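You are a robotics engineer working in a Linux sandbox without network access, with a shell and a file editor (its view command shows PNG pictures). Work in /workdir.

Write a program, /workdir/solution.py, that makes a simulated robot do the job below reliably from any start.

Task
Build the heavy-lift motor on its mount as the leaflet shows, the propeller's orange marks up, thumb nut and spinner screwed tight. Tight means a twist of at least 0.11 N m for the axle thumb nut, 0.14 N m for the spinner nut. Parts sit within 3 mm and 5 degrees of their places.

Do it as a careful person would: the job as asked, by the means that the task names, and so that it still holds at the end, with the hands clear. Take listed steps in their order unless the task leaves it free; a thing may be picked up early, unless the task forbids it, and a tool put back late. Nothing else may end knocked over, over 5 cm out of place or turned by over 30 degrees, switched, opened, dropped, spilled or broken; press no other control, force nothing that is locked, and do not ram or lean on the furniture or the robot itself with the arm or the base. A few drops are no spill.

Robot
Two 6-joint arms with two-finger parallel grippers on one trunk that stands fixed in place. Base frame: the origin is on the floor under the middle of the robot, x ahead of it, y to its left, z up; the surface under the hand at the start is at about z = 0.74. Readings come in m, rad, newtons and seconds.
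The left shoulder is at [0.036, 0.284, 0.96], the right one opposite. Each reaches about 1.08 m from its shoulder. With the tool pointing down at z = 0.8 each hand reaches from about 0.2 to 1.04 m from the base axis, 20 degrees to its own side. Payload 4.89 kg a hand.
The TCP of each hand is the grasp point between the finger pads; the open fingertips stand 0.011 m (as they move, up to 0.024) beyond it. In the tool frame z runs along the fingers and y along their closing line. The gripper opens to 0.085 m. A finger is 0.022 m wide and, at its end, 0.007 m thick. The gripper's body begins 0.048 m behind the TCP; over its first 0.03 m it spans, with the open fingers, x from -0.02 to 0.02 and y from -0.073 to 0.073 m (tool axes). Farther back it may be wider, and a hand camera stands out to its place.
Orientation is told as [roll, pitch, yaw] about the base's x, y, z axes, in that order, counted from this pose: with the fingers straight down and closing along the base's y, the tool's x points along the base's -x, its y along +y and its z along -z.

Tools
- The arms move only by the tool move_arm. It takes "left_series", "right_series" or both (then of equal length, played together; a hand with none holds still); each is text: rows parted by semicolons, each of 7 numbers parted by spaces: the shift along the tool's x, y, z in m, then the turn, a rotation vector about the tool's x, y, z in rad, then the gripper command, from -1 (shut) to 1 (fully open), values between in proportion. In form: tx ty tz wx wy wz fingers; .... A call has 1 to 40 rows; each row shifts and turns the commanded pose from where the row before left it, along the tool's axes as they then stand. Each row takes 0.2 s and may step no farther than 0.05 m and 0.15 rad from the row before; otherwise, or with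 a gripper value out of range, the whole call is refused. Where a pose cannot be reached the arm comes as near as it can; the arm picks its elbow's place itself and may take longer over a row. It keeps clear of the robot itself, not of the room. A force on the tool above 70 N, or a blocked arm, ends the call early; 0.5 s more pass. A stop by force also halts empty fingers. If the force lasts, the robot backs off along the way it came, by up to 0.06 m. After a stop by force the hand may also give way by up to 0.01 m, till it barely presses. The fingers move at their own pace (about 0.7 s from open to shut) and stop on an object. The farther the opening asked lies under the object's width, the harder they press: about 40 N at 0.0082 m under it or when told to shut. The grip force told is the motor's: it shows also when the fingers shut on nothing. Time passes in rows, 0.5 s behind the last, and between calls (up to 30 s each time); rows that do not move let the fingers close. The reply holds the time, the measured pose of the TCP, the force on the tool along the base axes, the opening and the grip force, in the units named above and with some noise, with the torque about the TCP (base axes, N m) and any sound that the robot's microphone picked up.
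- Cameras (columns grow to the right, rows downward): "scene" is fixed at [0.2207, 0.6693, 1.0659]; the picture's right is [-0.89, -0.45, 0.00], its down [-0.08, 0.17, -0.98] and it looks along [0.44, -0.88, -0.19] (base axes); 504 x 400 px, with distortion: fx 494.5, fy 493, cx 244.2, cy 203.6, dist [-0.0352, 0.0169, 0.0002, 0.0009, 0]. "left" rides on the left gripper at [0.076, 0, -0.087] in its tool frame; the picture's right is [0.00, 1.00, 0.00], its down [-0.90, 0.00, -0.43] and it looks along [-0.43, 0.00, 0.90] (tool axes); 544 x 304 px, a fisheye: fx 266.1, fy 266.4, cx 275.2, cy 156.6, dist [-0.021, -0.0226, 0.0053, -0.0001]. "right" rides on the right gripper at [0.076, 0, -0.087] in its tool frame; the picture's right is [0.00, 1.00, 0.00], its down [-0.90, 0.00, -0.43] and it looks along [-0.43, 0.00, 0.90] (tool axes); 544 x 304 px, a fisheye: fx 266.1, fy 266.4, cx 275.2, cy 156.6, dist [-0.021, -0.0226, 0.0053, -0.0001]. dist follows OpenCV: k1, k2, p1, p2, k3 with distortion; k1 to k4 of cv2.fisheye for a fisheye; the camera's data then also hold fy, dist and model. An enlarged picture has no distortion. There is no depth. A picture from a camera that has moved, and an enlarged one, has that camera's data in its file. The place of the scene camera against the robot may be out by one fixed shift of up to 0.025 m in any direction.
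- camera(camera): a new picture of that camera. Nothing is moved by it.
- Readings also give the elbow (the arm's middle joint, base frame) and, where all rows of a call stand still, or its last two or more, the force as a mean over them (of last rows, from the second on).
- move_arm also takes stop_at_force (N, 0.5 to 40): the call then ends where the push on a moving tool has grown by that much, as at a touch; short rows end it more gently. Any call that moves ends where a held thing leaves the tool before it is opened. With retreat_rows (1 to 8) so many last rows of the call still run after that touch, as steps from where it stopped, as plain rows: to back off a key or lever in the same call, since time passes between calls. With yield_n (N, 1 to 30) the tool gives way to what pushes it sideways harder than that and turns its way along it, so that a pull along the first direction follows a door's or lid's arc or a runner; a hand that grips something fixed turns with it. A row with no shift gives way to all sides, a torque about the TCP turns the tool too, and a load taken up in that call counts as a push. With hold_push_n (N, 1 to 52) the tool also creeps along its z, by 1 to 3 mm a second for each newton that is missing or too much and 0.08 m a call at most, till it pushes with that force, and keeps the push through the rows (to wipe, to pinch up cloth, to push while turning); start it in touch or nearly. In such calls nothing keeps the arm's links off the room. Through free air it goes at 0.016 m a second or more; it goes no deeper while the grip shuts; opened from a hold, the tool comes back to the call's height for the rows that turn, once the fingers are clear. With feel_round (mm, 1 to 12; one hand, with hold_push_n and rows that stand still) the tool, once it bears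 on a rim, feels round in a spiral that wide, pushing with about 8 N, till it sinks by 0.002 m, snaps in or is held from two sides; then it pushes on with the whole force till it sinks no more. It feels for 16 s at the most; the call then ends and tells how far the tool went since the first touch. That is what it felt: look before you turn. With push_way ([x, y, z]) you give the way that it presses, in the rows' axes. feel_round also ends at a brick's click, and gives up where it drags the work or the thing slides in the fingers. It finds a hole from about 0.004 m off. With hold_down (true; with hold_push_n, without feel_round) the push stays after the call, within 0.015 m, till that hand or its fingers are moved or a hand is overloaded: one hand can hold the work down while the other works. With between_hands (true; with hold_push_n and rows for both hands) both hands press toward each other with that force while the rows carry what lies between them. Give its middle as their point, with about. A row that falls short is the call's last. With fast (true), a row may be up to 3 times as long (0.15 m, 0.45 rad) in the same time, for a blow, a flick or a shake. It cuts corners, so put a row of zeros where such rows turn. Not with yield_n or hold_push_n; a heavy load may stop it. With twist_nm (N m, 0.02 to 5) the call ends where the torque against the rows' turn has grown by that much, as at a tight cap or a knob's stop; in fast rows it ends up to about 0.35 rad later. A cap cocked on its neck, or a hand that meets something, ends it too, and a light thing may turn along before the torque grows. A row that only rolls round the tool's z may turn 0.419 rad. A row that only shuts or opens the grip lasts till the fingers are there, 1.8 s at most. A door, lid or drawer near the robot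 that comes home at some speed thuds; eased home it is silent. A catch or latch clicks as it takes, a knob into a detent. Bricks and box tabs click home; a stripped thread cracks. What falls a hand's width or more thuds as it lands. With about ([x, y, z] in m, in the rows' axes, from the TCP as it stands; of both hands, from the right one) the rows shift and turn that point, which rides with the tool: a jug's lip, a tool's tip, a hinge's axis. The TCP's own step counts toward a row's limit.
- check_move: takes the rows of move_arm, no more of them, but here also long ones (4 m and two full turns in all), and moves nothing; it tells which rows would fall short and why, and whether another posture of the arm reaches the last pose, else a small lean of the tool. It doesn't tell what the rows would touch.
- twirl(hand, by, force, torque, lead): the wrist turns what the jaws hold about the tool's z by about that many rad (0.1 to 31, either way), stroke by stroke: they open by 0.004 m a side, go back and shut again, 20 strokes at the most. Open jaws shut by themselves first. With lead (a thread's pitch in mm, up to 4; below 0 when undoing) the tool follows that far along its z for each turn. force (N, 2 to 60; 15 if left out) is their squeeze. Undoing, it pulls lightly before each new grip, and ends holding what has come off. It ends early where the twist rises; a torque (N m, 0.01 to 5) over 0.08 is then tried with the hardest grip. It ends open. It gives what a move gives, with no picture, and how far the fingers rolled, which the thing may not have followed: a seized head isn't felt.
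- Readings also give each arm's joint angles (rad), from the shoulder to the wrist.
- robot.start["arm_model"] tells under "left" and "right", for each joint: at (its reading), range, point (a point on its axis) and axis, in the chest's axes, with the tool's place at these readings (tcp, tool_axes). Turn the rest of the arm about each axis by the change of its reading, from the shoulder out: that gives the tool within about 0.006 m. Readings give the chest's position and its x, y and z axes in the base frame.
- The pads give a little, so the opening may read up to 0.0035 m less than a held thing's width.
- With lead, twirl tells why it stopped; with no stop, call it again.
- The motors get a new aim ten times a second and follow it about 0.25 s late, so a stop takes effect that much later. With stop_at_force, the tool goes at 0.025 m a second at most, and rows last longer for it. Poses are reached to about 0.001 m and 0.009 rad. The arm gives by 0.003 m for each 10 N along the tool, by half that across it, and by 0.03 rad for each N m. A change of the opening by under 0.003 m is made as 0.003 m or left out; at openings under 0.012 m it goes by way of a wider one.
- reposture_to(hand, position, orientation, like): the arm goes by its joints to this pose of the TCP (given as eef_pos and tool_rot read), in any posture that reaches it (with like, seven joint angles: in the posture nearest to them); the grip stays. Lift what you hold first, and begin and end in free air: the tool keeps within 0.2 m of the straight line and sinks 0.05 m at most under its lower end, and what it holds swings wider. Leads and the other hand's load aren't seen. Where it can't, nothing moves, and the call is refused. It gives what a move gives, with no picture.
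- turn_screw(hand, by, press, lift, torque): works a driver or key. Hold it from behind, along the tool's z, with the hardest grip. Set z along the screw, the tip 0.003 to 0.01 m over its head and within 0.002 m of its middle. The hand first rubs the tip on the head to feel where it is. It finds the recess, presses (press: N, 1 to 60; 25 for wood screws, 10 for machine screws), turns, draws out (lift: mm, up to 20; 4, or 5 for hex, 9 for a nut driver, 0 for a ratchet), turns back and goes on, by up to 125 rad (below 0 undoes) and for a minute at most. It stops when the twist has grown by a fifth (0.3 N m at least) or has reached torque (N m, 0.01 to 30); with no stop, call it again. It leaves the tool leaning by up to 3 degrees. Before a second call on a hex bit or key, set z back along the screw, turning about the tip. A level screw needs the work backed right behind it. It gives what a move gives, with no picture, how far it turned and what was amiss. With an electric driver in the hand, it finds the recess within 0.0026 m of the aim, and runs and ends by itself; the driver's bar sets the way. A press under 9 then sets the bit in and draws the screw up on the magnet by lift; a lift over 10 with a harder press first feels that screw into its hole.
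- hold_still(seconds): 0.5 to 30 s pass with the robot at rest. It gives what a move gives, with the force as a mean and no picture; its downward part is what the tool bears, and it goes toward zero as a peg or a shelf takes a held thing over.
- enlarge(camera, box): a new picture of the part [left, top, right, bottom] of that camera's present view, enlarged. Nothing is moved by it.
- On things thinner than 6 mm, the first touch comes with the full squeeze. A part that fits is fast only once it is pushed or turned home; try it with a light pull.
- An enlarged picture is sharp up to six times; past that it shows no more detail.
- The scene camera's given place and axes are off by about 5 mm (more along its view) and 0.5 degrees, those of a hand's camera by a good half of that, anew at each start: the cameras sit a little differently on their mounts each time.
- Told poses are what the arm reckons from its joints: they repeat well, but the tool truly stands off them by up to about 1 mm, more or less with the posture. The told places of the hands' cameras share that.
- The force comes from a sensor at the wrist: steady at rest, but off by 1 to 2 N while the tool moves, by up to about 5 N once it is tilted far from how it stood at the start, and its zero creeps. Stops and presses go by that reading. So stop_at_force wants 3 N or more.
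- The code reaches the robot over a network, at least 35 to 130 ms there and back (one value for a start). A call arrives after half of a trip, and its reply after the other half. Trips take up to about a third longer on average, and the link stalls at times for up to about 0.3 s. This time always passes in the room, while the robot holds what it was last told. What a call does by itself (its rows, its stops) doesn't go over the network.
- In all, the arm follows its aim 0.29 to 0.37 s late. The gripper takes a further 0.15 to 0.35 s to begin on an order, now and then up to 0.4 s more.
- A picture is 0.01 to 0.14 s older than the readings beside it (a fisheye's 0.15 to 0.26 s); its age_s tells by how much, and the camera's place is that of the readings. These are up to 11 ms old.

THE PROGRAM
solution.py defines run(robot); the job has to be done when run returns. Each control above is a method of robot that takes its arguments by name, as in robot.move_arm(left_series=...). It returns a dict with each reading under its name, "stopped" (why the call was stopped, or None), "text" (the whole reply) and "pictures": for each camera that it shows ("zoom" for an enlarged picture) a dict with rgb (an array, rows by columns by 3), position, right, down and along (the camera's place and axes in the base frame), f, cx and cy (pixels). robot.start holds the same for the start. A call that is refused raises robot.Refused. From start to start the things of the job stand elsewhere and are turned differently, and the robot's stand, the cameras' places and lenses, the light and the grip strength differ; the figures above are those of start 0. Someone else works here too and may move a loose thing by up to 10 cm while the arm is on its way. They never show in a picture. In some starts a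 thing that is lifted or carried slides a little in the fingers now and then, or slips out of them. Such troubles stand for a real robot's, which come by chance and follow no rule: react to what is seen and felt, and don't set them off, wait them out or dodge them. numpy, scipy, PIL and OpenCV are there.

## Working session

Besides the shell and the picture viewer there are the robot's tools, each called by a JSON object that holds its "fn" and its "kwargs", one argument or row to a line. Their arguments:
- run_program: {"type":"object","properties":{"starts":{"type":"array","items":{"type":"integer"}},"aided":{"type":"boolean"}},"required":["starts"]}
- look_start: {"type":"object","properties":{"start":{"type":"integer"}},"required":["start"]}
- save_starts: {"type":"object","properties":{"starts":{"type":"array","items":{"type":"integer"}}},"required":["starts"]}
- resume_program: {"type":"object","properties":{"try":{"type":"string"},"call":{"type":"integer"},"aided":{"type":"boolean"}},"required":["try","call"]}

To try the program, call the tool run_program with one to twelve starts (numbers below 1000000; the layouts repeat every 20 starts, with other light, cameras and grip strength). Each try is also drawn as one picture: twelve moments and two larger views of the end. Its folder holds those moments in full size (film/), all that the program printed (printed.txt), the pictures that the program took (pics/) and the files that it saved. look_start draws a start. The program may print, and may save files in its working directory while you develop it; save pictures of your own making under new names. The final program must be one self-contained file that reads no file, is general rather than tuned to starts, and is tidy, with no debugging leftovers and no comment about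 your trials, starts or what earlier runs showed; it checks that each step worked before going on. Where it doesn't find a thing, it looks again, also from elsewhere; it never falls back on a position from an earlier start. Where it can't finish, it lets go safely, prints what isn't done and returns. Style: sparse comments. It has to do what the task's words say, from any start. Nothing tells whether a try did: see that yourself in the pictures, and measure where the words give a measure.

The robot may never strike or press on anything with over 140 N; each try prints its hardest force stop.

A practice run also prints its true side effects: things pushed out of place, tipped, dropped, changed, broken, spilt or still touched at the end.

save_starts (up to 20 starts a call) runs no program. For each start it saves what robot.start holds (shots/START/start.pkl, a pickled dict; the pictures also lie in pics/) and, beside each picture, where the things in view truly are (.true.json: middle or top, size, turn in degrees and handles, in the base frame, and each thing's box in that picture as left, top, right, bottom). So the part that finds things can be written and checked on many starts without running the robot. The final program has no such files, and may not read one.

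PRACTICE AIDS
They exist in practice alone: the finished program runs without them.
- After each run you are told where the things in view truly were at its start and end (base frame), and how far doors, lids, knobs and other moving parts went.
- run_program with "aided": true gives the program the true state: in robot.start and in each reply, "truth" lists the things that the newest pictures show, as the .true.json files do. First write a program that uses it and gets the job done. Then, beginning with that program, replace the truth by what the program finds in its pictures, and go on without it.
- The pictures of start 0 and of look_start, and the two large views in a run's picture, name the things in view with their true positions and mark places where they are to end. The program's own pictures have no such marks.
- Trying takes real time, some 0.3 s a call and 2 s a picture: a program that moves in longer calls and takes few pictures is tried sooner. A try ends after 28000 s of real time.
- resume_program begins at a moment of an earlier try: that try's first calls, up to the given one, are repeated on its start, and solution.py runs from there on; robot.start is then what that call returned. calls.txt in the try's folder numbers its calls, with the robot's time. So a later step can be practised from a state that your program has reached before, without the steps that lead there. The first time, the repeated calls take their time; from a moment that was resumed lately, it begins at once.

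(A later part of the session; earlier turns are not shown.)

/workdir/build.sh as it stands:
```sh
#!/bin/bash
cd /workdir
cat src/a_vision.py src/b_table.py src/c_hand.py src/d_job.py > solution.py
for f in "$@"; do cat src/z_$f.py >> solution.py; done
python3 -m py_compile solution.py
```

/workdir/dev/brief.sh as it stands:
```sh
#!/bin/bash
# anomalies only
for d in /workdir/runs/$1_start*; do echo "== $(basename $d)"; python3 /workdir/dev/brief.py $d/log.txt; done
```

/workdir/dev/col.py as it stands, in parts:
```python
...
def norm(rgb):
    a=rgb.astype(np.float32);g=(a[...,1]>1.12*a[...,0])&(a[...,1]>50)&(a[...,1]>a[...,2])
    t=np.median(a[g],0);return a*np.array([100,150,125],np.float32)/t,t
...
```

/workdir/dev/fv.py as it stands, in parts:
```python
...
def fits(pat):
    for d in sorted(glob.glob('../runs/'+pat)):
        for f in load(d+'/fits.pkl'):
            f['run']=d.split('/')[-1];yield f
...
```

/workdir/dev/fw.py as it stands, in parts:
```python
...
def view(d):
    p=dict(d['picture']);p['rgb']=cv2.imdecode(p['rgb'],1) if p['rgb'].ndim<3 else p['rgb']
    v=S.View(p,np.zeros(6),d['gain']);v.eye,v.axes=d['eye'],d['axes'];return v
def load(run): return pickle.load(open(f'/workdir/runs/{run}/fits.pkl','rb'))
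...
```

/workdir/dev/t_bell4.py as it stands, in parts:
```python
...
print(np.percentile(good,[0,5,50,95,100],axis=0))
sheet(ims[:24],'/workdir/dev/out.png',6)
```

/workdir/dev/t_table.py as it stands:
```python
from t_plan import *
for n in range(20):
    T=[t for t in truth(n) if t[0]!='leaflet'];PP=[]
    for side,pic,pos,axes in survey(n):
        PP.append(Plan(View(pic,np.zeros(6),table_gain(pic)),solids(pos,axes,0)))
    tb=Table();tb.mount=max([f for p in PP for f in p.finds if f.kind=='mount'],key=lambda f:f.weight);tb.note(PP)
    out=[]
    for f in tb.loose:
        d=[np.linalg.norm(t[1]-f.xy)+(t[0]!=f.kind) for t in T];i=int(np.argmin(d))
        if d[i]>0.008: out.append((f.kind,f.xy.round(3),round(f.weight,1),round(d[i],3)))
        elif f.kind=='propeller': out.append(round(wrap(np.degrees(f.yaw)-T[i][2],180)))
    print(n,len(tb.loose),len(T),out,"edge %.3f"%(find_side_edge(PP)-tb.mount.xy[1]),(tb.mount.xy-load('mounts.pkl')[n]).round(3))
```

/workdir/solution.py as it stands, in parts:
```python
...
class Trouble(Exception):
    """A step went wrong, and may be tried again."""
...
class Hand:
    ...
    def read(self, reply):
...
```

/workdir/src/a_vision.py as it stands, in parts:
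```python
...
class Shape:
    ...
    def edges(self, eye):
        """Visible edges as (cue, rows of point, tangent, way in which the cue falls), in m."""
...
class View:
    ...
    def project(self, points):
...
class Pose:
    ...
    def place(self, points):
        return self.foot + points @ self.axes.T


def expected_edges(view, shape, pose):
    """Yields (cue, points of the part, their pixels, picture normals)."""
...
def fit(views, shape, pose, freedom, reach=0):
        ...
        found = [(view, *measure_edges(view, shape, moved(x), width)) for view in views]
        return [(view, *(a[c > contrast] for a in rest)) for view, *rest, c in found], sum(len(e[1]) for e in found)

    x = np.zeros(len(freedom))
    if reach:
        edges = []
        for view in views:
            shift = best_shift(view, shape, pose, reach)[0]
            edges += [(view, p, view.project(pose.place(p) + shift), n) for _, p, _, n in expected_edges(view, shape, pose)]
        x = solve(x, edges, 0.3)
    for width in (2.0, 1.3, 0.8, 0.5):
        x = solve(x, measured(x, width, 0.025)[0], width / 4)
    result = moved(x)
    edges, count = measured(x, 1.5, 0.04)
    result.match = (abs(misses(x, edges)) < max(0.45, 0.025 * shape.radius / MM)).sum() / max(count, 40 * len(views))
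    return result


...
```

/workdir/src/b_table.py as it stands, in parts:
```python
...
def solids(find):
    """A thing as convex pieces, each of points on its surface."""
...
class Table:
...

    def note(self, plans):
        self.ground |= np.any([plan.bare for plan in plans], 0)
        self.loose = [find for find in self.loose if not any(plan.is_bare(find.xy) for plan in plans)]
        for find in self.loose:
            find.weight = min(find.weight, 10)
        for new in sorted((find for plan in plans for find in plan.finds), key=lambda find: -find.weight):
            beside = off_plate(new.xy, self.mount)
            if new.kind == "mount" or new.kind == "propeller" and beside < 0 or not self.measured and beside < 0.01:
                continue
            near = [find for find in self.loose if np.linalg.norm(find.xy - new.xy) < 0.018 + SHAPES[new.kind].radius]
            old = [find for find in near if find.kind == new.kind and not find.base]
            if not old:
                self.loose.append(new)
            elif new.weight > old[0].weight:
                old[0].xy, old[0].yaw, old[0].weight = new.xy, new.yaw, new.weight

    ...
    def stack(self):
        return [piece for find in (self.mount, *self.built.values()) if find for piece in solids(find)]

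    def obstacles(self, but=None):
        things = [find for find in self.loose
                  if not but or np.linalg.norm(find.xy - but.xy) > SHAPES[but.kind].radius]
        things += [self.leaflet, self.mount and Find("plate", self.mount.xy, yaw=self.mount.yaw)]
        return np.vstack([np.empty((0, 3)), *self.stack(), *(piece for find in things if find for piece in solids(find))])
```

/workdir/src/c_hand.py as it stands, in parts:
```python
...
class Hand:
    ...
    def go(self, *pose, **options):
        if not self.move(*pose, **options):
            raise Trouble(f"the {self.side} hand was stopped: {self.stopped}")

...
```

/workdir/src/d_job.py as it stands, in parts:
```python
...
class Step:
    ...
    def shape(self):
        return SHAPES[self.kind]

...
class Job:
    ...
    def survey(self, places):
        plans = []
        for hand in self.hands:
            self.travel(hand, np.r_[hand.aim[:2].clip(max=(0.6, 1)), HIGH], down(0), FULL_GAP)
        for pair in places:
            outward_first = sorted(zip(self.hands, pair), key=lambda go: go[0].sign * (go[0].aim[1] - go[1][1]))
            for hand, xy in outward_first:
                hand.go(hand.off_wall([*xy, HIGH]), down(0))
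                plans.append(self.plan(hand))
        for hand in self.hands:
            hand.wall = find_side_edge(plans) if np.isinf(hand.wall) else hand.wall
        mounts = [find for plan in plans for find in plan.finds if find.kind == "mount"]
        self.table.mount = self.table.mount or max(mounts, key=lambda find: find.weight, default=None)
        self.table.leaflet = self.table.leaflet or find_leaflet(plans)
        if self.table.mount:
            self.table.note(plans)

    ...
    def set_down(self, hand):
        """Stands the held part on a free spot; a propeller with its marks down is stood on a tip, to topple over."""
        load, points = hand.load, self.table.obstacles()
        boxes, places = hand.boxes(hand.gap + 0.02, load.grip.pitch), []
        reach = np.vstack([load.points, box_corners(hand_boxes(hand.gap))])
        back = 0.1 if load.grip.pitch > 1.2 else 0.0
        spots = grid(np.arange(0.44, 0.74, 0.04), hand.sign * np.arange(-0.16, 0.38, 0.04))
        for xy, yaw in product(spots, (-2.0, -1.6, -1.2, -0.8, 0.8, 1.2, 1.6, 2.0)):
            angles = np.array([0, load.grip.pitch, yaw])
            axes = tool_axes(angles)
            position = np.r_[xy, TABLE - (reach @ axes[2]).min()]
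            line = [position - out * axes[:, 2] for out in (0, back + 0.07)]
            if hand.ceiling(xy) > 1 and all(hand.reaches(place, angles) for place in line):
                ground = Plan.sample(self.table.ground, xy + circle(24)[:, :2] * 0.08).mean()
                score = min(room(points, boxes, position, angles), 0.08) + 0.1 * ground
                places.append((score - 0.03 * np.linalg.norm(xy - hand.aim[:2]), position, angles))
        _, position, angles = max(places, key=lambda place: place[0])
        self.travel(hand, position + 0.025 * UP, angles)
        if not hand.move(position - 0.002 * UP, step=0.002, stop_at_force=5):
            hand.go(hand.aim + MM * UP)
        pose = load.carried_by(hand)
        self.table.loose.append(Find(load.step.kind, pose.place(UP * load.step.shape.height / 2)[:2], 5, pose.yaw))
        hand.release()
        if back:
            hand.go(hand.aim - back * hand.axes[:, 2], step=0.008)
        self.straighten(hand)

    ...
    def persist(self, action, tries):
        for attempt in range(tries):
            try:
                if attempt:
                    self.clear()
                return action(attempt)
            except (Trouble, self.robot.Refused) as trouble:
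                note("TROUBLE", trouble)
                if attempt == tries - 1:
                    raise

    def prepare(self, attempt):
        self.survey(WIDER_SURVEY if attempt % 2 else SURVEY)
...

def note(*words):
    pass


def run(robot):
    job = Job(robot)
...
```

```bash
cd /workdir; dev/brief.sh 035 | cut -c1-230 | head -90
```

```text
== 035_start68
== 035_start69
== 035_start70
== 035_start71
 241: # grip spinner 0.0 (True, ([ 0. , -0.25, -1.05]), (-0.25), False, (13.3))
== 035_start72
== 035_start73
== 035_start74
== 035_start88
== 035_start96
 55: # fit stator grasp moved [0. 0. 0.] at [0.6005 0.2807 0.74 ] tilt 0.0 match 0.00
 139: 139 move_ r _all>lower t252.3 [0.8419,-0.1443,0.8332] [0.0,-0.003,-0.002] gap 0.0208 0.1 STOP stopped in row 4 (right hand): DROP
== 035_start97
 78: # fit bearing grasp moved [ 0. -0. 0.] at [0.8206 0.1974 0.74 ] tilt 0.0 match 0.00
== 035_start98
== 035_start99
 55: # fit stator grasp moved [0. 0. 0.] at [0.7256 0.1798 0.74 ] tilt 0.0 match 0.00
```

View /workdir/runs/035_start96/film.png

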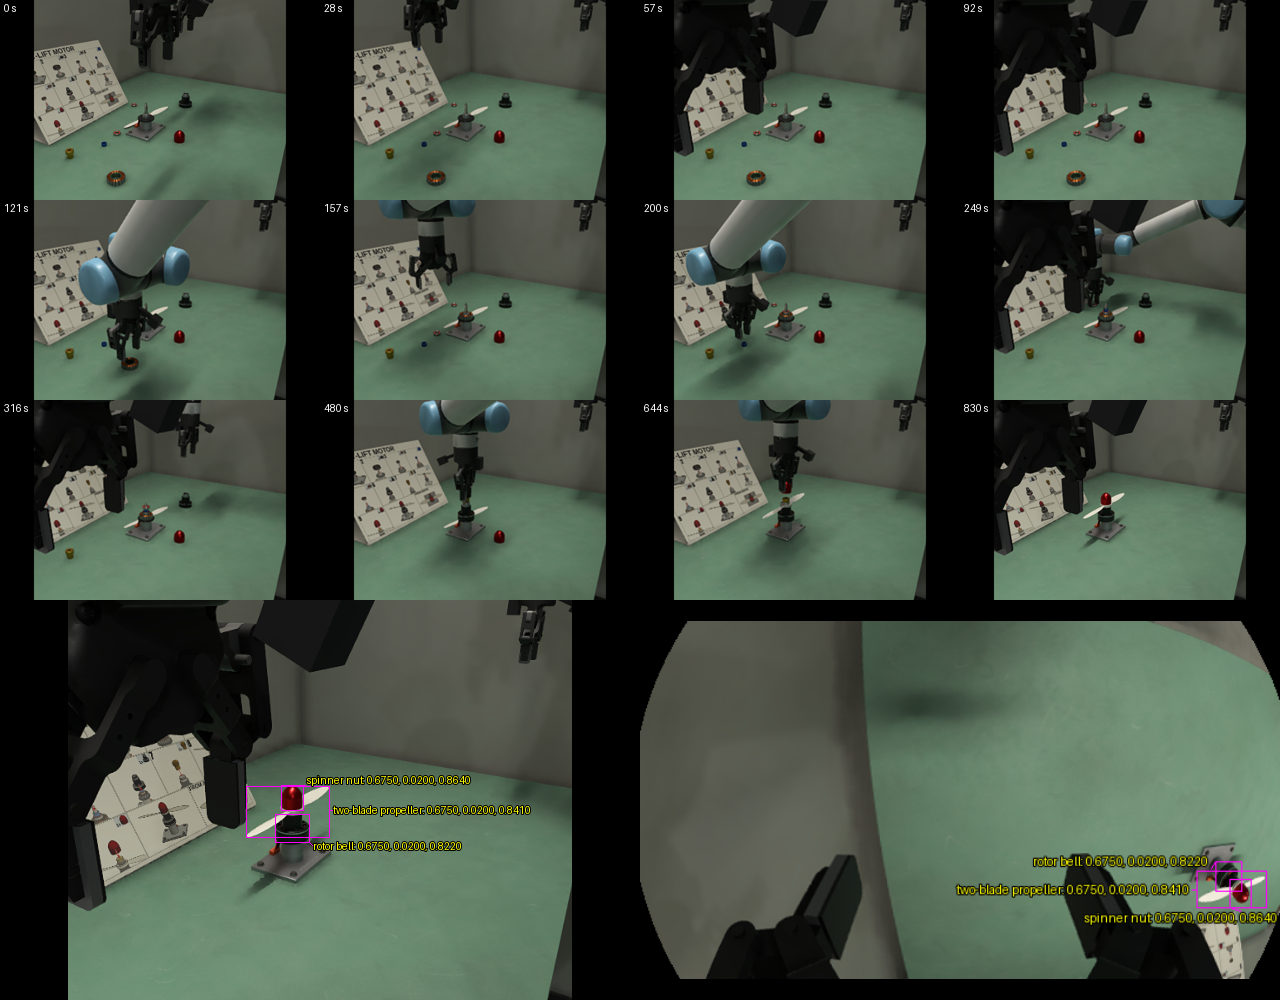

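```bash
cd /workdir; rm -rf src_v2notes; cp -r src src_v2notes; python3 - <<'E'
import re
p='src/d_job.py';s=open(p).read()
s=re.sub(r'^ +note\("(grip|lowered|is_on|astray|blades|twist)".*\n','',s,flags=re.M)
s=s.replace('''                note("TROUBLE", trouble)
                if attempt == tries - 1:
                    raise
''','''                if attempt == tries - 1:
                    raise
                print(f"Trying again, as {trouble}")
''')
s=s.replace('''def note(*words):
    pass


''','')
s=s.replace('''        _, position, angles = max(places, key=lambda place: place[0])
''','''        if not places:
            raise Trouble(f"there is no room to set the {load.step.name} down")
        _, position, angles = max(places, key=lambda place: place[0])
''')
open(p,'w').write(s)

p='src/a_vision.py';s=open(p).read()
s=s.replace('''            edges += [(view, p, view.project(pose.place(p) + shift), n) for _, p, _, n in expected_edges(view, shape, pose)]
''','''            for _, points, _, normals in expected_edges(view, shape, pose):
                edges.append((view, points, view.project(pose.place(points) + shift), normals))
''')
open(p,'w').write(s)

p='src/b_table.py';s=open(p).read()
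s=s.replace('''        return np.vstack([np.empty((0, 3)), *self.stack(), *(piece for find in things if find for piece in solids(find))])
''','''        pieces = [piece for find in things if find for piece in solids(find)]
        return np.vstack([np.empty((0, 3)), *self.stack(), *pieces])
''')
s=s.replace("    def note(self, plans):","    def update(self, plans):")
open(p,'w').write(s)
p='src/d_job.py';s=open(p).read()
s=s.replace("self.table.note(","self.table.update(")
open(p,'w').write(s)
E
sed -i 's/tb\.note(/tb.update(/' dev/t_table.py
./build.sh; grep -n "note" solution.py; awk 'length>120{print FILENAME": "FNR": "length}' solution.py; python3 -m pyflakes solution.py 2>&1 | head; python3 -m pycodestyle --max-line-length=120 solution.py 2>&1 | head; wc solution.py; grep -c '"""' solution.py; grep -n '#' solution.py
```

```text
python3.13: No module named pyflakes
python3.13: No module named pycodestyle
 1357  7562 64122 solution.py
57
38:# ---------------------------------------------------------------- shapes
44:    outline: str = None  # the outline's cue; without one, it counts only where the top is turned away
45:    rings: tuple = ()  # (cue, radius, height, +1 if the cue is stronger inside)
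46:    marks: tuple = ()  # red patches on top: (x from, x to, half width)
47:    rests: tuple = (0.35, 1.57)  # tilts at which it may come to lie
130:# ---------------------------------------------------------------- pictures
349:# ---------------------------------------------------------------- the table
363:    base: float = 0.0  # of its foot over the table
364:    misses: list = field(default_factory=list)  # the hand's angles at each failed try to take it
612:# ---------------------------------------------------------------- hands
822:# ---------------------------------------------------------------- the job
828:    width: float  # of the part, where the fingers hold it
829:    waist: float  # the height of that place over its foot
830:    depth: float  # how far the fingertips reach past that place
831:    seat: float  # the height of its foot over the table, when it is home
832:    lead: float = 0.0  # mm a turn
833:    twist: float = 0.0  # N m that count as tight
834:    pitches: tuple = (-0.65, 1.1)  # how far the hand can lean when it sets the part on the table
856:SPARE, PINCH = 0.011, 0.004  # the opening over a part's width to pass it, and under it to hold it
867:    back: np.ndarray  # from there to where the fingers are still clear of the part
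868:    pitch: float  # of the hand, to set the part down upright
869:    direct: bool  # whether the part can go on the axle as it is held
880:            self.pose.foot[1] = np.clip(self.pose.foot[1], -0.7 * MM, 0.7 * MM)  # the jaws centre it
954:    # Getting about
1004:    # Looking
1088:    # Taking a part
1167:    # Putting it on
1234:    # The propeller's blades
1263:    # Screwing
1296:    # The whole
```

```bash
cd /workdir; python3 - <<'E'
import ast,collections
t=ast.parse(open('solution.py').read())
uses=collections.Counter()
defs=set()
for n in ast.walk(t):
    if isinstance(n,ast.Name) and isinstance(n.ctx,ast.Load): uses[n.id]+=1
    elif isinstance(n,ast.Attribute) and isinstance(n.ctx,ast.Load): uses[n.attr]+=1
    elif isinstance(n,ast.Name): defs.add(n.id)
    elif isinstance(n,ast.Attribute): defs.add(n.attr)
    elif isinstance(n,(ast.FunctionDef,ast.ClassDef)): defs.add(n.name)
    elif isinstance(n,ast.alias): defs.add(n.asname or n.name)
print([d for d in defs if not uses[d]])
for f in ast.walk(t):
    if isinstance(f,ast.FunctionDef):
        ld={n.id for n in ast.walk(f) if isinstance(n,ast.Name) and isinstance(n.ctx,ast.Load)}
        st={n.id for n in ast.walk(f) if isinstance(n,ast.Name) and isinstance(n.ctx,ast.Store)}|{a.arg for a in f.args.args}
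        u=st-ld-{'_','self'}
        if u: print(f.name,u)
E
grep -h "DROP" -r runs/035_start96/log.txt | head -2; grep -n -i "drop\|left the tool\|leaves" runs/035_start96/calls.txt | head -3; tail -5 runs/035_start96/calls.txt | cut -c1-200; grep -n "stopped in row" -r src/z_dbg.py dev/brief.py | head
```

```text
['__post_init__', '_', 'run', '__init__']
321 818.9 s move_arm
322 819.9 s move_arm
323 823.6 s move_arm
324 823.6 s camera
325 830.3 s move_arm
```

```bash
cd /workdir; grep -n "^139 " runs/035_start96/log.txt | cut -c1-600; grep -h TROUBLE runs/03[235]*/log.txt | sed 's/[0-9]\+/N/g' | sort | uniq -c | sort -rn | head -20
```

```text
183:139 move_ r _all>lower t252.3 [0.8419,-0.1443,0.8332] [0.0,-0.003,-0.002] F[-0.2,-0.1,0.0] T-0.04 gap 0.0208 0.1 STOP stopped in row 4 (right hand): the held thing left the tool; the commanded pose is now the measured one
     32 # TROUBLE the held thing left the tool
     13 # TROUBLE the right hand was stopped: stopped in row N (right hand): the held thing left the tool; the commanded pose is now the measured one
      8 # TROUBLE the right hand was stopped: stopped in row N (right hand): the force on the tool passed its limit at N N (the readings are from after the s
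      6 # TROUBLE the left hand was stopped: stopped in row N (left hand): the held thing left the tool; the commanded pose is now the measured one
      4 # TROUBLE the right hand was stopped: it fell short
      3 # TROUBLE the right hand was stopped: stopped in row N (right hand): the force on the tool passed its limit at N N (the readings are from after the 
      2 # TROUBLE the stator has slid in the fingers
      1 # TROUBLE the upper bearing has slid in the fingers
      1 # TROUBLE the lower bearing has slid in the fingers
```

```bash
cd /workdir; python3 - <<'E'
p='src/c_hand.py';s=open(p).read()
s=s.replace('''raise Trouble(f"the {self.side} hand was stopped: {self.stopped}")''','''raise Trouble(f"a move of the {self.side} hand ended early: {self.stopped.split(';')[0]}")''')
open(p,'w').write(s)
E
./build.sh; awk 'length>120{print FILENAME": "FNR": "length}' solution.py; sed -n 1296,1360p solution.py; cp solution.py solution_v2final.py
```

```text
    # The whole

    def clear(self):
        """Puts down what is held, and takes the hands away."""
        for hand in sorted(self.hands, key=lambda hand: -len(hand.way_out)):
            if hand.load and hand.holds(hand.load.step.width):
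                self.set_down(hand)
            lost = hand.load
            hand.release()
            if lost:
                self.look_over(hand, hand.position[:2])
            self.park(hand)

    def persist(self, action, tries):
        for attempt in range(tries):
            try:
                if attempt:
                    self.clear()
                return action(attempt)
            except (Trouble, self.robot.Refused) as trouble:
                if attempt == tries - 1:
                    raise
                print(f"Trying again, as {trouble}")

    def prepare(self, attempt):
        self.survey(WIDER_SURVEY if attempt % 2 else SURVEY)
        mount = self.table.mount
        if not mount or not self.table.leaflet and not attempt:
            raise Trouble("the mount or the leaflet was not found")
        for hand in self.hands:
            self.calibrate(self.call_up(hand))
        mount.yaw = self.look_over(self.working, mount.xy + (0.03, 0)).plate_yaw(mount.xy)
        self.table.measured = True

    def build(self, step, attempt):
        if not (attempt and self.is_on(step)):
            self.lower(self.fetch(step), step, wary=attempt < 5)
            if not (self.is_on(step) or self.is_on(step, 1.4)):
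                raise Trouble(f"the {step.name} is not in its place")
        if step.lead:
            self.screw(step)

    def do_all(self):
        self.persist(self.prepare, 3)
        for step in STEPS:
            self.persist(partial(self.build, step), 15)
            self.done.append(step.name)
        self.persist(lambda _: self.turn_blades(self.table.mount.yaw + np.pi / 2, 0.045), 2)


def run(robot):
    job = Job(robot)
    try:
        job.do_all()
        print("The motor is built.")
    except Exception as trouble:
        undone = [step.name for step in STEPS if step.name not in job.done]
        print(f"Stopped: {trouble}. Not done: {', '.join(undone) or 'lining up the propeller'}.")
    try:
        job.persist(lambda _: job.clear(), 2)
    except (Trouble, robot.Refused) as trouble:
        print(f"The hands are not clear: {trouble}.")
```

{"fn": "run_program", "kwargs": {
  "starts": [100,101,102,103,104,105,106,107,108,109]
}}

```text
start 100: the program ran to its end; ended at 772 s after 297 calls; force stops 0; side effects: none; picture: runs/036_start100/film.png
truly, at the start (base frame, m): wound stator middle [0.537, -0.125, 0.747], turned 132.0 degrees; ball bearing middle [0.766, 0.215, 0.744], turned 156.0 degrees; bearing spacer middle [0.701, -0.004, 0.745], turned -33.0 degrees; ball bearing middle [0.508, 0.081, 0.744], turned -27.0 degrees; rotor bell middle [0.599, 0.126, 0.769], turned 80.0 degrees; two-blade propeller middle [0.57, -0.358, 0.744], turned 98.0 degrees; axle thumb nut middle [0.67, 0.171, 0.753], turned -62.0 degrees; spinner nut middle [0.69, -0.17, 0.758], turned 135.0 degrees
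truly, at the end (base frame, m): wound stator middle [0.625, -0.03, 0.8], turned 132.0 degrees; rotor bell middle [0.625, -0.03, 0.822], turned 80.0 degrees; two-blade propeller middle [0.626, -0.03, 0.841], turned 91.0 degrees; axle thumb nut middle [0.625, -0.03, 0.851], turned -66.0 degrees; spinner nut middle [0.625, -0.03, 0.864], turned 117.0 degrees
The motor is built.

start 101: the program ran to its end; ended at 797 s after 299 calls; force stops 0; side effects: none; picture: runs/036_start101/film.png
truly, at the start (base frame, m): wound stator middle [0.759, -0.189, 0.747], turned -94.0 degrees; ball bearing middle [0.704, 0.187, 0.744], turned -12.0 degrees; bearing spacer middle [0.571, 0.07, 0.745], turned -161.0 degrees; ball bearing middle [0.532, -0.24, 0.744], turned 170.0 degrees; rotor bell middle [0.748, 0.016, 0.769], turned 73.0 degrees; two-blade propeller middle [0.816, -0.363, 0.744], turned -150.0 degrees; axle thumb nut middle [0.544, 0.194, 0.753], turned 165.0 degrees; spinner nut middle [0.569, -0.038, 0.758], turned -47.0 degrees; leaflet middle [0.913, -0.035, 0.873], turned -91.0 degrees
truly, at the end (base frame, m): wound stator middle [0.625, -0.13, 0.8], turned -94.0 degrees; rotor bell middle [0.625, -0.13, 0.822], turned 70.0 degrees; two-blade propeller middle [0.625, -0.13, 0.841], turned -90.0 degrees; axle thumb nut middle [0.625, -0.13, 0.851], turned 154.0 degrees; spinner nut middle [0.625, -0.13, 0.864], turned -6.0 degrees
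The motor is built.

start 102: the program ran to its end; ended at 752 s after 298 calls; force stops 0; side effects: none; picture: runs/036_start102/film.png
truly, at the start (base frame, m): wound stator middle [0.54, -0.173, 0.747], turned -164.0 degrees; ball bearing middle [0.711, 0.096, 0.744], turned 154.0 degrees; bearing spacer middle [0.413, 0.176, 0.745], turned 128.0 degrees; ball bearing middle [0.541, 0.049, 0.744], turned 72.0 degrees; rotor bell middle [0.687, 0.013, 0.769], turned 54.0 degrees; two-blade propeller middle [0.635, -0.367, 0.744], turned 165.0 degrees; axle thumb nut middle [0.419, -0.031, 0.753], turned 112.0 degrees; spinner nut middle [0.768, -0.209, 0.758], turned 176.0 degrees; leaflet middle [0.925, -0.132, 0.873], turned -90.0 degrees
truly, at the end (base frame, m): wound stator middle [0.625, -0.13, 0.8], turned -164.0 degrees; ball bearing middle [0.625, -0.13, 0.812], turned 135.0 degrees; ball bearing middle [0.625, -0.13, 0.83], turned 73.0 degrees; rotor bell middle [0.625, -0.13, 0.822], turned 53.0 degrees; two-blade propeller middle [0.625, -0.13, 0.841], turned 91.0 degrees; axle thumb nut middle [0.625, -0.13, 0.851], turned 98.0 degrees; spinner nut middle [0.625, -0.13, 0.864], turned 177.0 degrees
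The motor is built.

start 103: the program ran to its end; ended at 914 s after 355 calls; force stops 0; side effects: none; picture: runs/036_start103/film.png
truly, at the start (base frame, m): wound stator middle [0.71, 0.285, 0.747], turned -11.0 degrees; ball bearing middle [0.66, 0.192, 0.744], turned 42.0 degrees; bearing spacer middle [0.743, 0.164, 0.745], turned -65.0 degrees; ball bearing middle [0.535, 0.092, 0.744], turned 161.0 degrees; rotor bell middle [0.785, -0.279, 0.769], turned 132.0 degrees; two-blade propeller middle [0.685, -0.334, 0.744], turned -87.0 degrees; axle thumb nut middle [0.66, 0.093, 0.753], turned 22.0 degrees; spinner nut middle [0.615, -0.057, 0.758], turned 1.0 degrees; leaflet middle [0.935, 0.024, 0.873], turned -101.0 degrees
truly, at the end (base frame, m): wound stator middle [0.675, 0.02, 0.8], turned -11.0 degrees; rotor bell middle [0.675, 0.02, 0.822], turned 134.0 degrees; two-blade propeller middle [0.676, 0.02, 0.841], turned -90.0 degrees; axle thumb nut middle [0.675, 0.02, 0.851], turned -161.0 degrees; spinner nut middle [0.675, 0.02, 0.864], turned -38.0 degrees
Trying again, as a move of the left hand ended early: stopped in row 5 (left hand): the held thing left the tool
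The motor is built.

start 104: the program ran to its end; ended at 821 s after 301 calls; force stops 0; side effects: none; picture: runs/036_start104/film.png
truly, at the start (base frame, m): wound stator middle [0.676, 0.135, 0.747], turned 155.0 degrees; ball bearing middle [0.604, 0.164, 0.744], turned -51.0 degrees; bearing spacer middle [0.755, -0.019, 0.745], turned 59.0 degrees; ball bearing middle [0.572, 0.109, 0.744], turned 144.0 degrees; rotor bell middle [0.628, -0.096, 0.769], turned 46.0 degrees; two-blade propeller middle [0.818, -0.026, 0.744], turned -90.0 degrees; axle thumb nut middle [0.603, 0.035, 0.753], turned 20.0 degrees; spinner nut middle [0.752, -0.084, 0.758], turned -104.0 degrees
truly, at the end (base frame, m): wound stator middle [0.675, 0.02, 0.8], turned -155.0 degrees; rotor bell middle [0.675, 0.02, 0.822], turned 46.0 degrees; two-blade propeller middle [0.675, 0.019, 0.841], turned -90.0 degrees; axle thumb nut middle [0.675, 0.02, 0.851], turned 8.0 degrees; spinner nut middle [0.675, 0.02, 0.863], turned -103.0 degrees
The motor is built.

start 105: the program ran to its end; ended at 747 s after 294 calls; force stops 0; side effects: none; picture: runs/036_start105/film.png
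truly, at the start (base frame, m): wound stator middle [0.516, -0.083, 0.747], turned -122.0 degrees; ball bearing middle [0.611, 0.001, 0.744], turned 38.0 degrees; bearing spacer middle [0.738, 0.109, 0.745], turned -87.0 degrees; ball bearing middle [0.732, -0.219, 0.744], turned -145.0 degrees; rotor bell middle [0.537, -0.216, 0.769], turned 57.0 degrees; two-blade propeller middle [0.673, -0.397, 0.744], turned 122.0 degrees; axle thumb nut middle [0.651, 0.053, 0.753], turned 30.0 degrees; spinner nut middle [0.773, -0.133, 0.758], turned -150.0 degrees
truly, at the end (base frame, m): wound stator middle [0.625, -0.08, 0.8], turned -122.0 degrees; rotor bell middle [0.625, -0.08, 0.822], turned 56.0 degrees; two-blade propeller middle [0.625, -0.08, 0.841], turned 91.0 degrees; axle thumb nut middle [0.625, -0.08, 0.851], turned 17.0 degrees; spinner nut middle [0.625, -0.08, 0.864], turned -149.0 degrees
The motor is built.

start 106: the program ran to its end; ended at 1009 s after 374 calls; force stops 0; side effects: none; picture: runs/036_start106/film.png
truly, at the start (base frame, m): wound stator middle [0.76, 0.292, 0.747], turned -20.0 degrees; ball bearing middle [0.696, 0.215, 0.744], turned -124.0 degrees; bearing spacer middle [0.636, -0.123, 0.745], turned 14.0 degrees; ball bearing middle [0.572, 0.047, 0.744], turned -110.0 degrees; rotor bell middle [0.424, -0.24, 0.769], turned 12.0 degrees; two-blade propeller middle [0.791, -0.271, 0.744], turned 87.0 degrees; axle thumb nut middle [0.73, 0.053, 0.753], turned 88.0 degrees; spinner nut middle [0.693, -0.32, 0.758], turned 9.0 degrees; leaflet middle [0.961, -0.109, 0.873], turned -92.0 degrees
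truly, at the end (base frame, m): wound stator middle [0.675, -0.029, 0.8], turned -20.0 degrees; rotor bell middle [0.675, -0.03, 0.822], turned 11.0 degrees; two-blade propeller middle [0.676, -0.03, 0.841], turned 89.0 degrees; axle thumb nut middle [0.675, -0.03, 0.851], turned 52.0 degrees; spinner nut middle [0.675, -0.03, 0.864], turned 10.0 degrees
Trying again, as a move of the right hand ended early: stopped in row 7 (right hand): the held thing left the tool
Trying again, as a move of the right hand ended early: stopped in row 8 (right hand): the held thing left the tool
Trying again, as a move of the right hand ended early: stopped in row 8 (right hand): the held thing left the tool
The motor is built.

start 107: the program ran to its end; ended at 962 s after 355 calls; force stops 0; side effects: none; picture: runs/036_start107/film.png
truly, at the start (base frame, m): wound stator middle [0.605, -0.203, 0.747], turned 43.0 degrees; ball bearing middle [0.61, 0.068, 0.744], turned 108.0 degrees; bearing spacer middle [0.559, -0.128, 0.745], turned 18.0 degrees; ball bearing middle [0.798, -0.061, 0.744], turned 136.0 degrees; rotor bell middle [0.738, -0.235, 0.769], turned 115.0 degrees; two-blade propeller middle [0.535, -0.404, 0.744], turned 131.0 degrees; axle thumb nut middle [0.802, -0.007, 0.753], turned 87.0 degrees; spinner nut middle [0.822, -0.247, 0.758], turned -98.0 degrees
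truly, at the end (base frame, m): wound stator middle [0.675, -0.08, 0.8], turned 42.0 degrees; ball bearing middle [0.675, -0.08, 0.83], turned 78.0 degrees; rotor bell middle [0.675, -0.08, 0.822], turned 115.0 degrees; two-blade propeller middle [0.674, -0.08, 0.841], turned 90.0 degrees; axle thumb nut middle [0.675, -0.08, 0.851], turned 80.0 degrees; spinner nut middle [0.675, -0.08, 0.864], turned -42.0 degrees
Trying again, as a move of the left hand ended early: stopped in row 5 (left hand): the held thing left the tool
Trying again, as a move of the right hand ended early: stopped in row 7 (right hand): the held thing left the tool
The motor is built.

start 108: the program ran to its end; ended at 798 s after 303 calls; force stops 0; side effects: none; picture: runs/036_start108/film.png
truly, at the start (base frame, m): wound stator middle [0.742, -0.167, 0.747], turned 34.0 degrees; ball bearing middle [0.643, 0.218, 0.744], turned -18.0 degrees; bearing spacer middle [0.851, 0.186, 0.745], turned -5.0 degrees; ball bearing middle [0.833, -0.086, 0.744], turned -92.0 degrees; rotor bell middle [0.62, -0.108, 0.769], turned 170.0 degrees; two-blade propeller middle [0.739, -0.401, 0.744], turned 179.0 degrees; axle thumb nut middle [0.879, 0.104, 0.753], turned -169.0 degrees; spinner nut middle [0.63, -0.198, 0.758], turned 71.0 degrees
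truly, at the end (base frame, m): wound stator middle [0.725, -0.03, 0.8], turned 34.0 degrees; rotor bell middle [0.725, -0.03, 0.822], turned 167.0 degrees; two-blade propeller middle [0.724, -0.03, 0.841], turned 91.0 degrees; axle thumb nut middle [0.725, -0.03, 0.851], turned 180.0 degrees; spinner nut middle [0.725, -0.03, 0.864], turned 70.0 degrees
The motor is built.

start 109: the program ran to its end; ended at 830 s after 308 calls; force stops 0; side effects: none; picture: runs/036_start109/film.png
truly, at the start (base frame, m): wound stator middle [0.766, 0.006, 0.747], turned 117.0 degrees; ball bearing middle [0.607, 0.038, 0.744], turned -6.0 degrees; bearing spacer middle [0.551, 0.197, 0.745], turned 160.0 degrees; ball bearing middle [0.604, -0.016, 0.744], turned 121.0 degrees; rotor bell middle [0.598, -0.15, 0.769], turned 90.0 degrees; two-blade propeller middle [0.686, -0.351, 0.744], turned -99.0 degrees; axle thumb nut middle [0.708, -0.126, 0.753], turned -80.0 degrees; spinner nut middle [0.805, -0.104, 0.758], turned -62.0 degrees
truly, at the end (base frame, m): wound stator middle [0.675, -0.03, 0.8], turned 127.0 degrees; ball bearing middle [0.675, -0.03, 0.812], turned -2.0 degrees; bearing spacer middle [0.675, -0.03, 0.821], turned 165.0 degrees; ball bearing middle [0.675, -0.03, 0.83], turned 23.0 degrees; rotor bell middle [0.675, -0.03, 0.822], turned 90.0 degrees; two-blade propeller middle [0.676, -0.029, 0.841], turned -89.0 degrees; axle thumb nut middle [0.675, -0.03, 0.851], turned -172.0 degrees; spinner nut middle [0.675, -0.03, 0.864], turned -59.0 degrees
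The motor is built.
```

```bash
cd /workdir; ls runs/036_start106 runs/036_start106/pics | head -130 | tr '\n' ' '; echo; cat runs/036_start106/printed.txt; head -5 runs/036_start106/calls.txt
```

```text
runs/036_start106: calls.txt film film.png pics printed.txt solution.py  runs/036_start106/pics: 000_left.json 000_left.png 000_right.json 000_right.png 000_scene.json 000_scene.png 005_right.json 005_right.png 007_left.json 007_left.png 010_right.json 010_right.png 012_left.json 012_left.png 015_left.json 015_left.png 017_right.json 017_right.png 021_left.json 021_left.png 023_zoom.json 023_zoom.png 026_zoom.json 026_zoom.png 029_zoom.json 029_zoom.png 031_zoom.json 031_zoom.png 034_zoom.json 034_zoom.png 036_zoom.json 036_zoom.png 041_right.json 041_right.png 043_zoom.json 043_zoom.png 045_zoom.json 045_zoom.png 048_zoom.json 048_zoom.png 050_zoom.json 050_zoom.png 053_zoom.json 053_zoom.png 055_zoom.json 055_zoom.png 058_right.json 058_right.png 062_left.json 062_left.png 065_zoom.json 065_zoom.png 067_zoom.json 067_zoom.png 070_zoom.json 070_zoom.png 075_zoom.json 075_zoom.png 079_zoom.json 079_zoom.png 088_zoom.json 088_zoom.png 091_zoom.json 091_zoom.png 093_left.json 093_left.png 095_zoom.json 095_zoom.png 098_zoom.json 098_zoom.png 100_zoom.json 100_zoom.png 105_zoom.json 105_zoom.png 108_zoom.json 108_zoom.png 120_zoom.json 120_zoom.png 122_zoom.json 122_zoom.png 126_right.json 126_right.png 128_zoom.json 128_zoom.png 131_zoom.json 131_zoom.png 133_zoom.json 133_zoom.png 137_zoom.json 137_zoom.png 141_zoom.json 141_zoom.png 147_zoom.json 147_zoom.png 149_zoom.json 149_zoom.png 153_left.json 153_left.png 155_zoom.json 155_zoom.png 157_zoom.json 157_zoom.png 159_zoom.json 159_zoom.png 165_zoom.json 165_zoom.png 168_zoom.json 168_zoom.png 174_zoom.json 174_zoom.png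 176_zoom.json 176_zoom.png 180_right.json 180_right.png 182_zoom.json 182_zoom.png 184_zoom.json 184_zoom.png 187_zoom.json 187_zoom.png 191_zoom.json 
Trying again, as a move of the right hand ended early: stopped in row 7 (right hand): the held thing left the tool
Trying again, as a move of the right hand ended early: stopped in row 8 (right hand): the held thing left the tool
Trying again, as a move of the right hand ended early: stopped in row 8 (right hand): the held thing left the tool
The motor is built.
1 1.7 s move_arm
2 3.5 s move_arm
3 5.8 s move_arm
4 5.9 s camera
5 9.2 s move_arm
```

View /workdir/runs/036_start106/film.png

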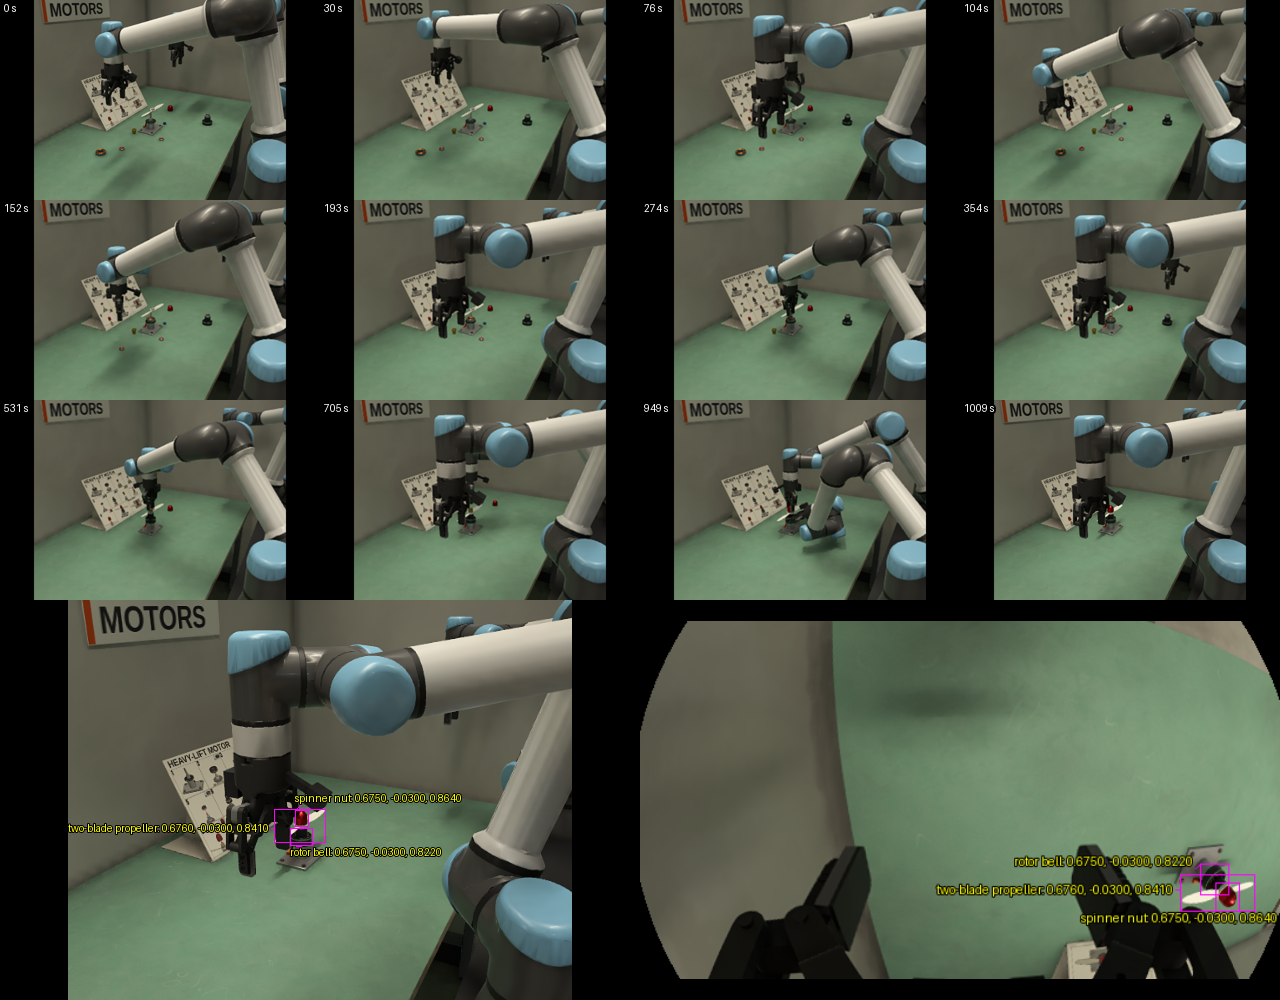

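```bash
cd /workdir; cat runs/036_start106/pics/088_zoom.json | head -c 700; echo; cat > dev/steps.py <<'E'
import sys,glob,json,re,cv2,numpy as np
def meta(f): return json.load(open(f))
rows=[]
S=128
for d in sorted(glob.glob(f'/workdir/runs/{sys.argv[1]}_start*')):
    if len(sys.argv)>2 and d.split('start')[-1] not in sys.argv[2:]: continue
    fs=sorted(glob.glob(d+'/pics/*_zoom.json'));ms=[meta(f) for f in fs]
    def ray(m,f):
        h,w=cv2.imread(f[:-4]+'png').shape[:2]
        v=np.array(m['along'])+np.array(m['right'])*(w/2-m['cx'])/m['f']+np.array(m['down'])*(h/2-m['cy'])/m['f']
        return np.array(m['position']),v/np.linalg.norm(v)
    R=[ray(m,f) for m,f in zip(ms,fs)]
    p,v=R[3];ax=(p+v*(0.791-p[2])/v[2])[:2]
    tiles=[];last=-9
    for i,(f,(p,v)) in enumerate(zip(fs,R)):
        n=int(f.split('/')[-1][:3])
        if i<12 or abs(p[2]-1.007)>0.01: continue
        q=p+v*(0.83-p[2])/v[2]
        if np.linalg.norm(q[:2]-ax)<0.028:
            if n-last>4:
                im=cv2.resize(cv2.imread(f[:-4]+'png'),(S,S),interpolation=cv2.INTER_AREA)
                cv2.putText(im,d.split('start')[-1]+':'+str(n),(2,11),0,0.38,(255,255,255),1);tiles.append(im)
            last=n
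    rows.append(tiles)
W=max(map(len,rows))
cv2.imwrite('/workdir/dev/out.png',np.vstack([np.hstack(t+[np.zeros((S,S,3),np.uint8)]*(W-len(t))) for t in rows]))
print([len(t) for t in rows])
E
python3 dev/steps.py 036
```

```text
{"position": [0.6117, 0.0134, 1.007], "right": [0.5642, 0.8257, 0.0039], "down": [0.7449, -0.5111, 0.4288], "along": [0.356, -0.239, -0.9033], "f": 1231.7, "cx": 282.8, "cy": 378.7, "age_s": 0.211}
[10, 10, 10, 11, 10, 10, 13, 12, 10, 10]
```

View /workdir/dev/out.png

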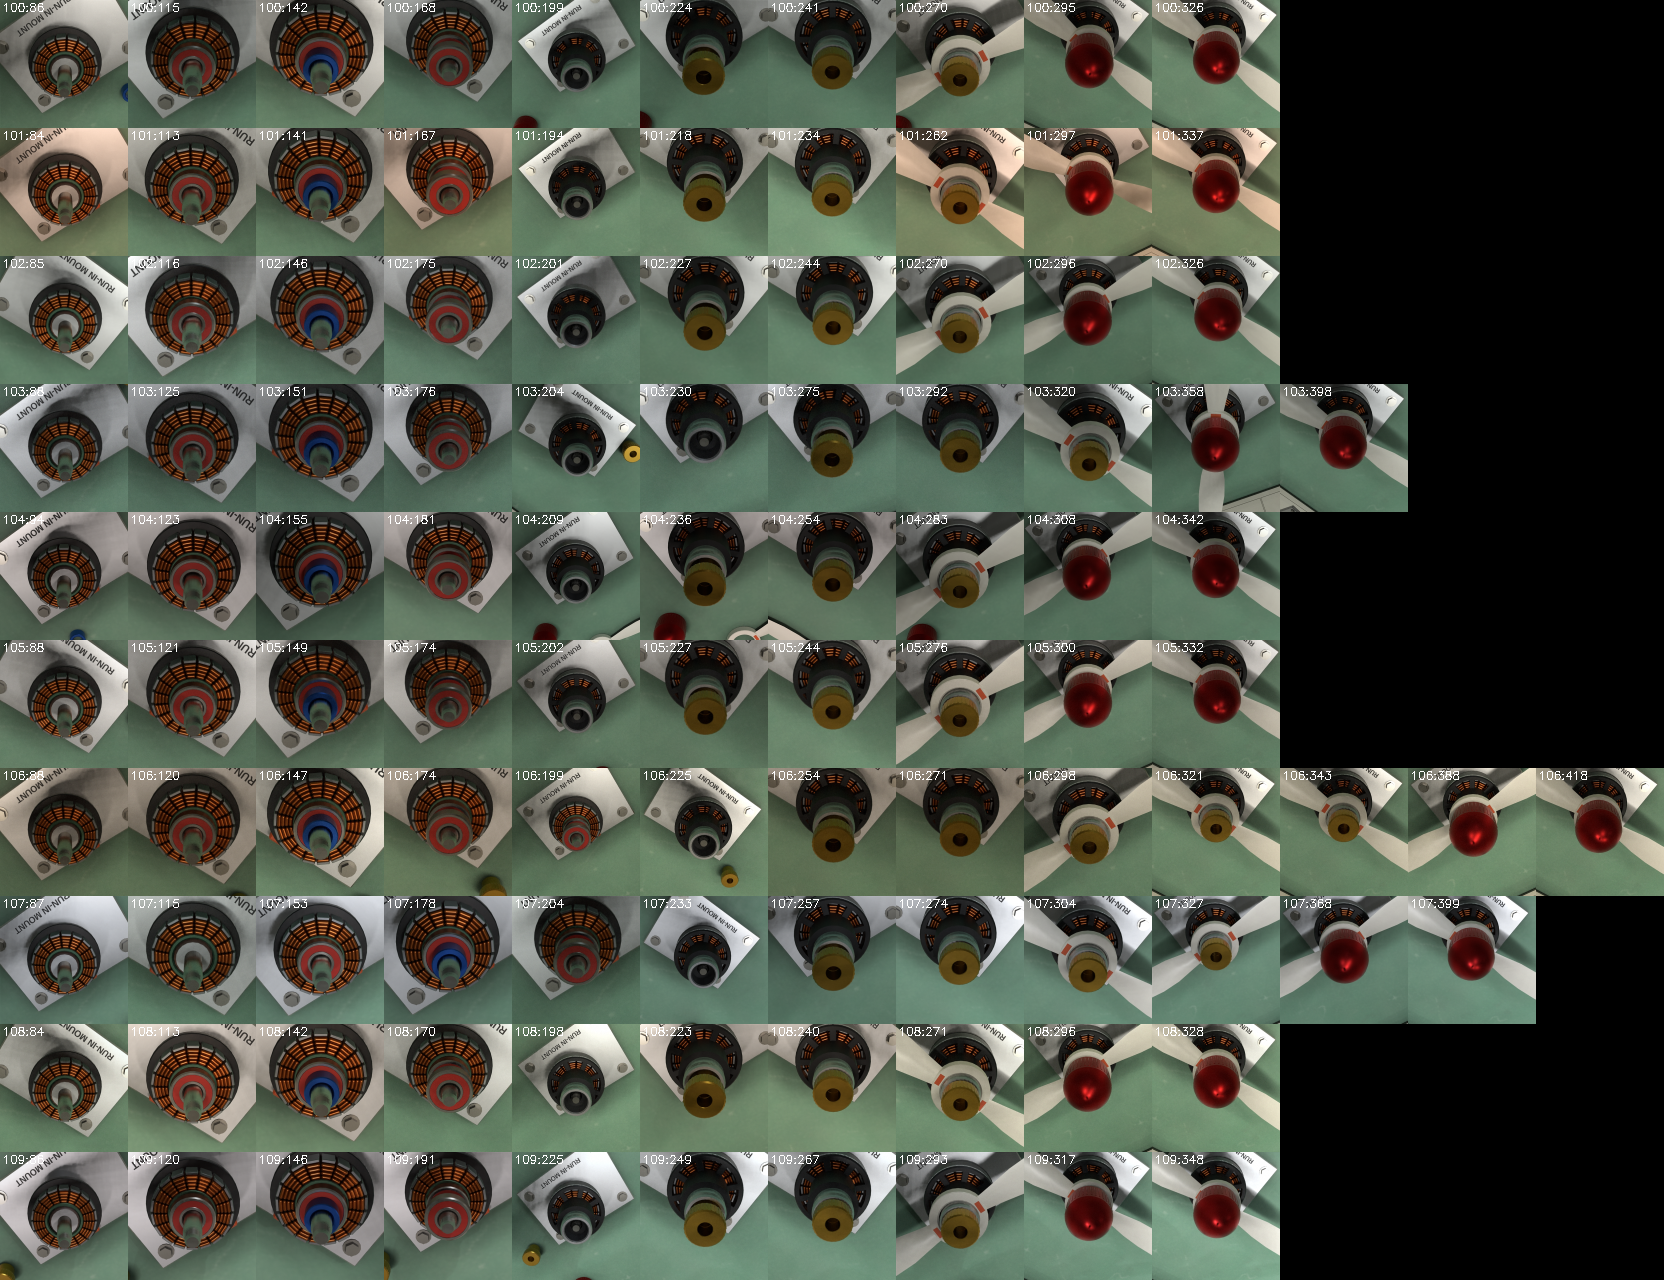

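```bash
cd /workdir; python3 - <<'E'
import pickle,glob,re
for d in sorted(glob.glob('runs/035_*')):
    L=open(d+'/log.txt').read().split('\n')
    tw=[int(l.split()[0]) for l in L if 'meets_twist' in l and 'STOP' in l]
    seq=[]
    for f in pickle.load(open(d+'/fits.pkl','rb'))+pickle.load(open(d+'/plans.pkl','rb')):
        if f['truth']: seq.append((f['n'],{t['name'].split()[-2]+t['name'].split()[-1] if ' ' in t['name'] else t['name']:t['yaw'] for t in f['truth']}))
    seq.sort(key=lambda s:s[0])
    nut=[s['thumbnut'] for n,s in seq if n>tw[0] and 'thumbnut' in s]
    sp=[round((s['spinnernut']-s['rotorbell'])%360) for n,s in seq if n>tw[-1] and 'spinnernut' in s and 'rotorbell' in s]
    print(d[-7:],tw,'nut yaw after tightening',sorted(set(nut)),'spinner-bell',sp)
E
grep -h "meets_twist" runs/035_start68/log.txt | grep STOP | cut -c1-330
```

```text
start68 [196, 272] nut yaw after tightening [-180.0] spinner-bell [262, 262, 262]
start69 [199, 268] nut yaw after tightening [-175.0] spinner-bell [209, 209]
start70 [203, 292] nut yaw after tightening [86.0] spinner-bell [250, 250]
start71 [203, 289] nut yaw after tightening [-118.0] spinner-bell [249, 249, 249]
start72 [199, 277] nut yaw after tightening [91.0] spinner-bell [256, 256]
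start73 [198, 268] nut yaw after tightening [-177.0] spinner-bell [40, 40]
start74 [202, 275] nut yaw after tightening [54.0] spinner-bell [262, 262, 262]
start88 [204, 278] nut yaw after tightening [-179.0] spinner-bell [262, 262]
start96 [225, 300] nut yaw after tightening [1.0] spinner-bell [172, 172, 172]
start97 [210, 302] nut yaw after tightening [23.0] spinner-bell [53, 53]
start98 [209, 283] nut yaw after tightening [124.0] spinner-bell [157, 157]
start99 [205, 296] nut yaw after tightening [1.0] spinner-bell [299, 299]
196 move_ l screw>meets_twist t522.5 [0.7252,-0.0299,0.8782] [0.0,0.005,0.281] F[0.5,0.1,0.1] T-0.16 gap 0.0228 32.3 STOP stopped in row 3 (left hand): the torque grew by the amount asked; the commanded pose is now the measured one
272 move_ r screw>meets_twist t752.7 [0.7262,-0.0297,0.8748] [0.002,-0.002,0.264] F[0.3,0.8,-0.5] T-0.05 gap 0.0344 31.1 STOP stopped in row 4 (right hand): the torque grew by the amount asked; the commanded pose is now the measured one
```

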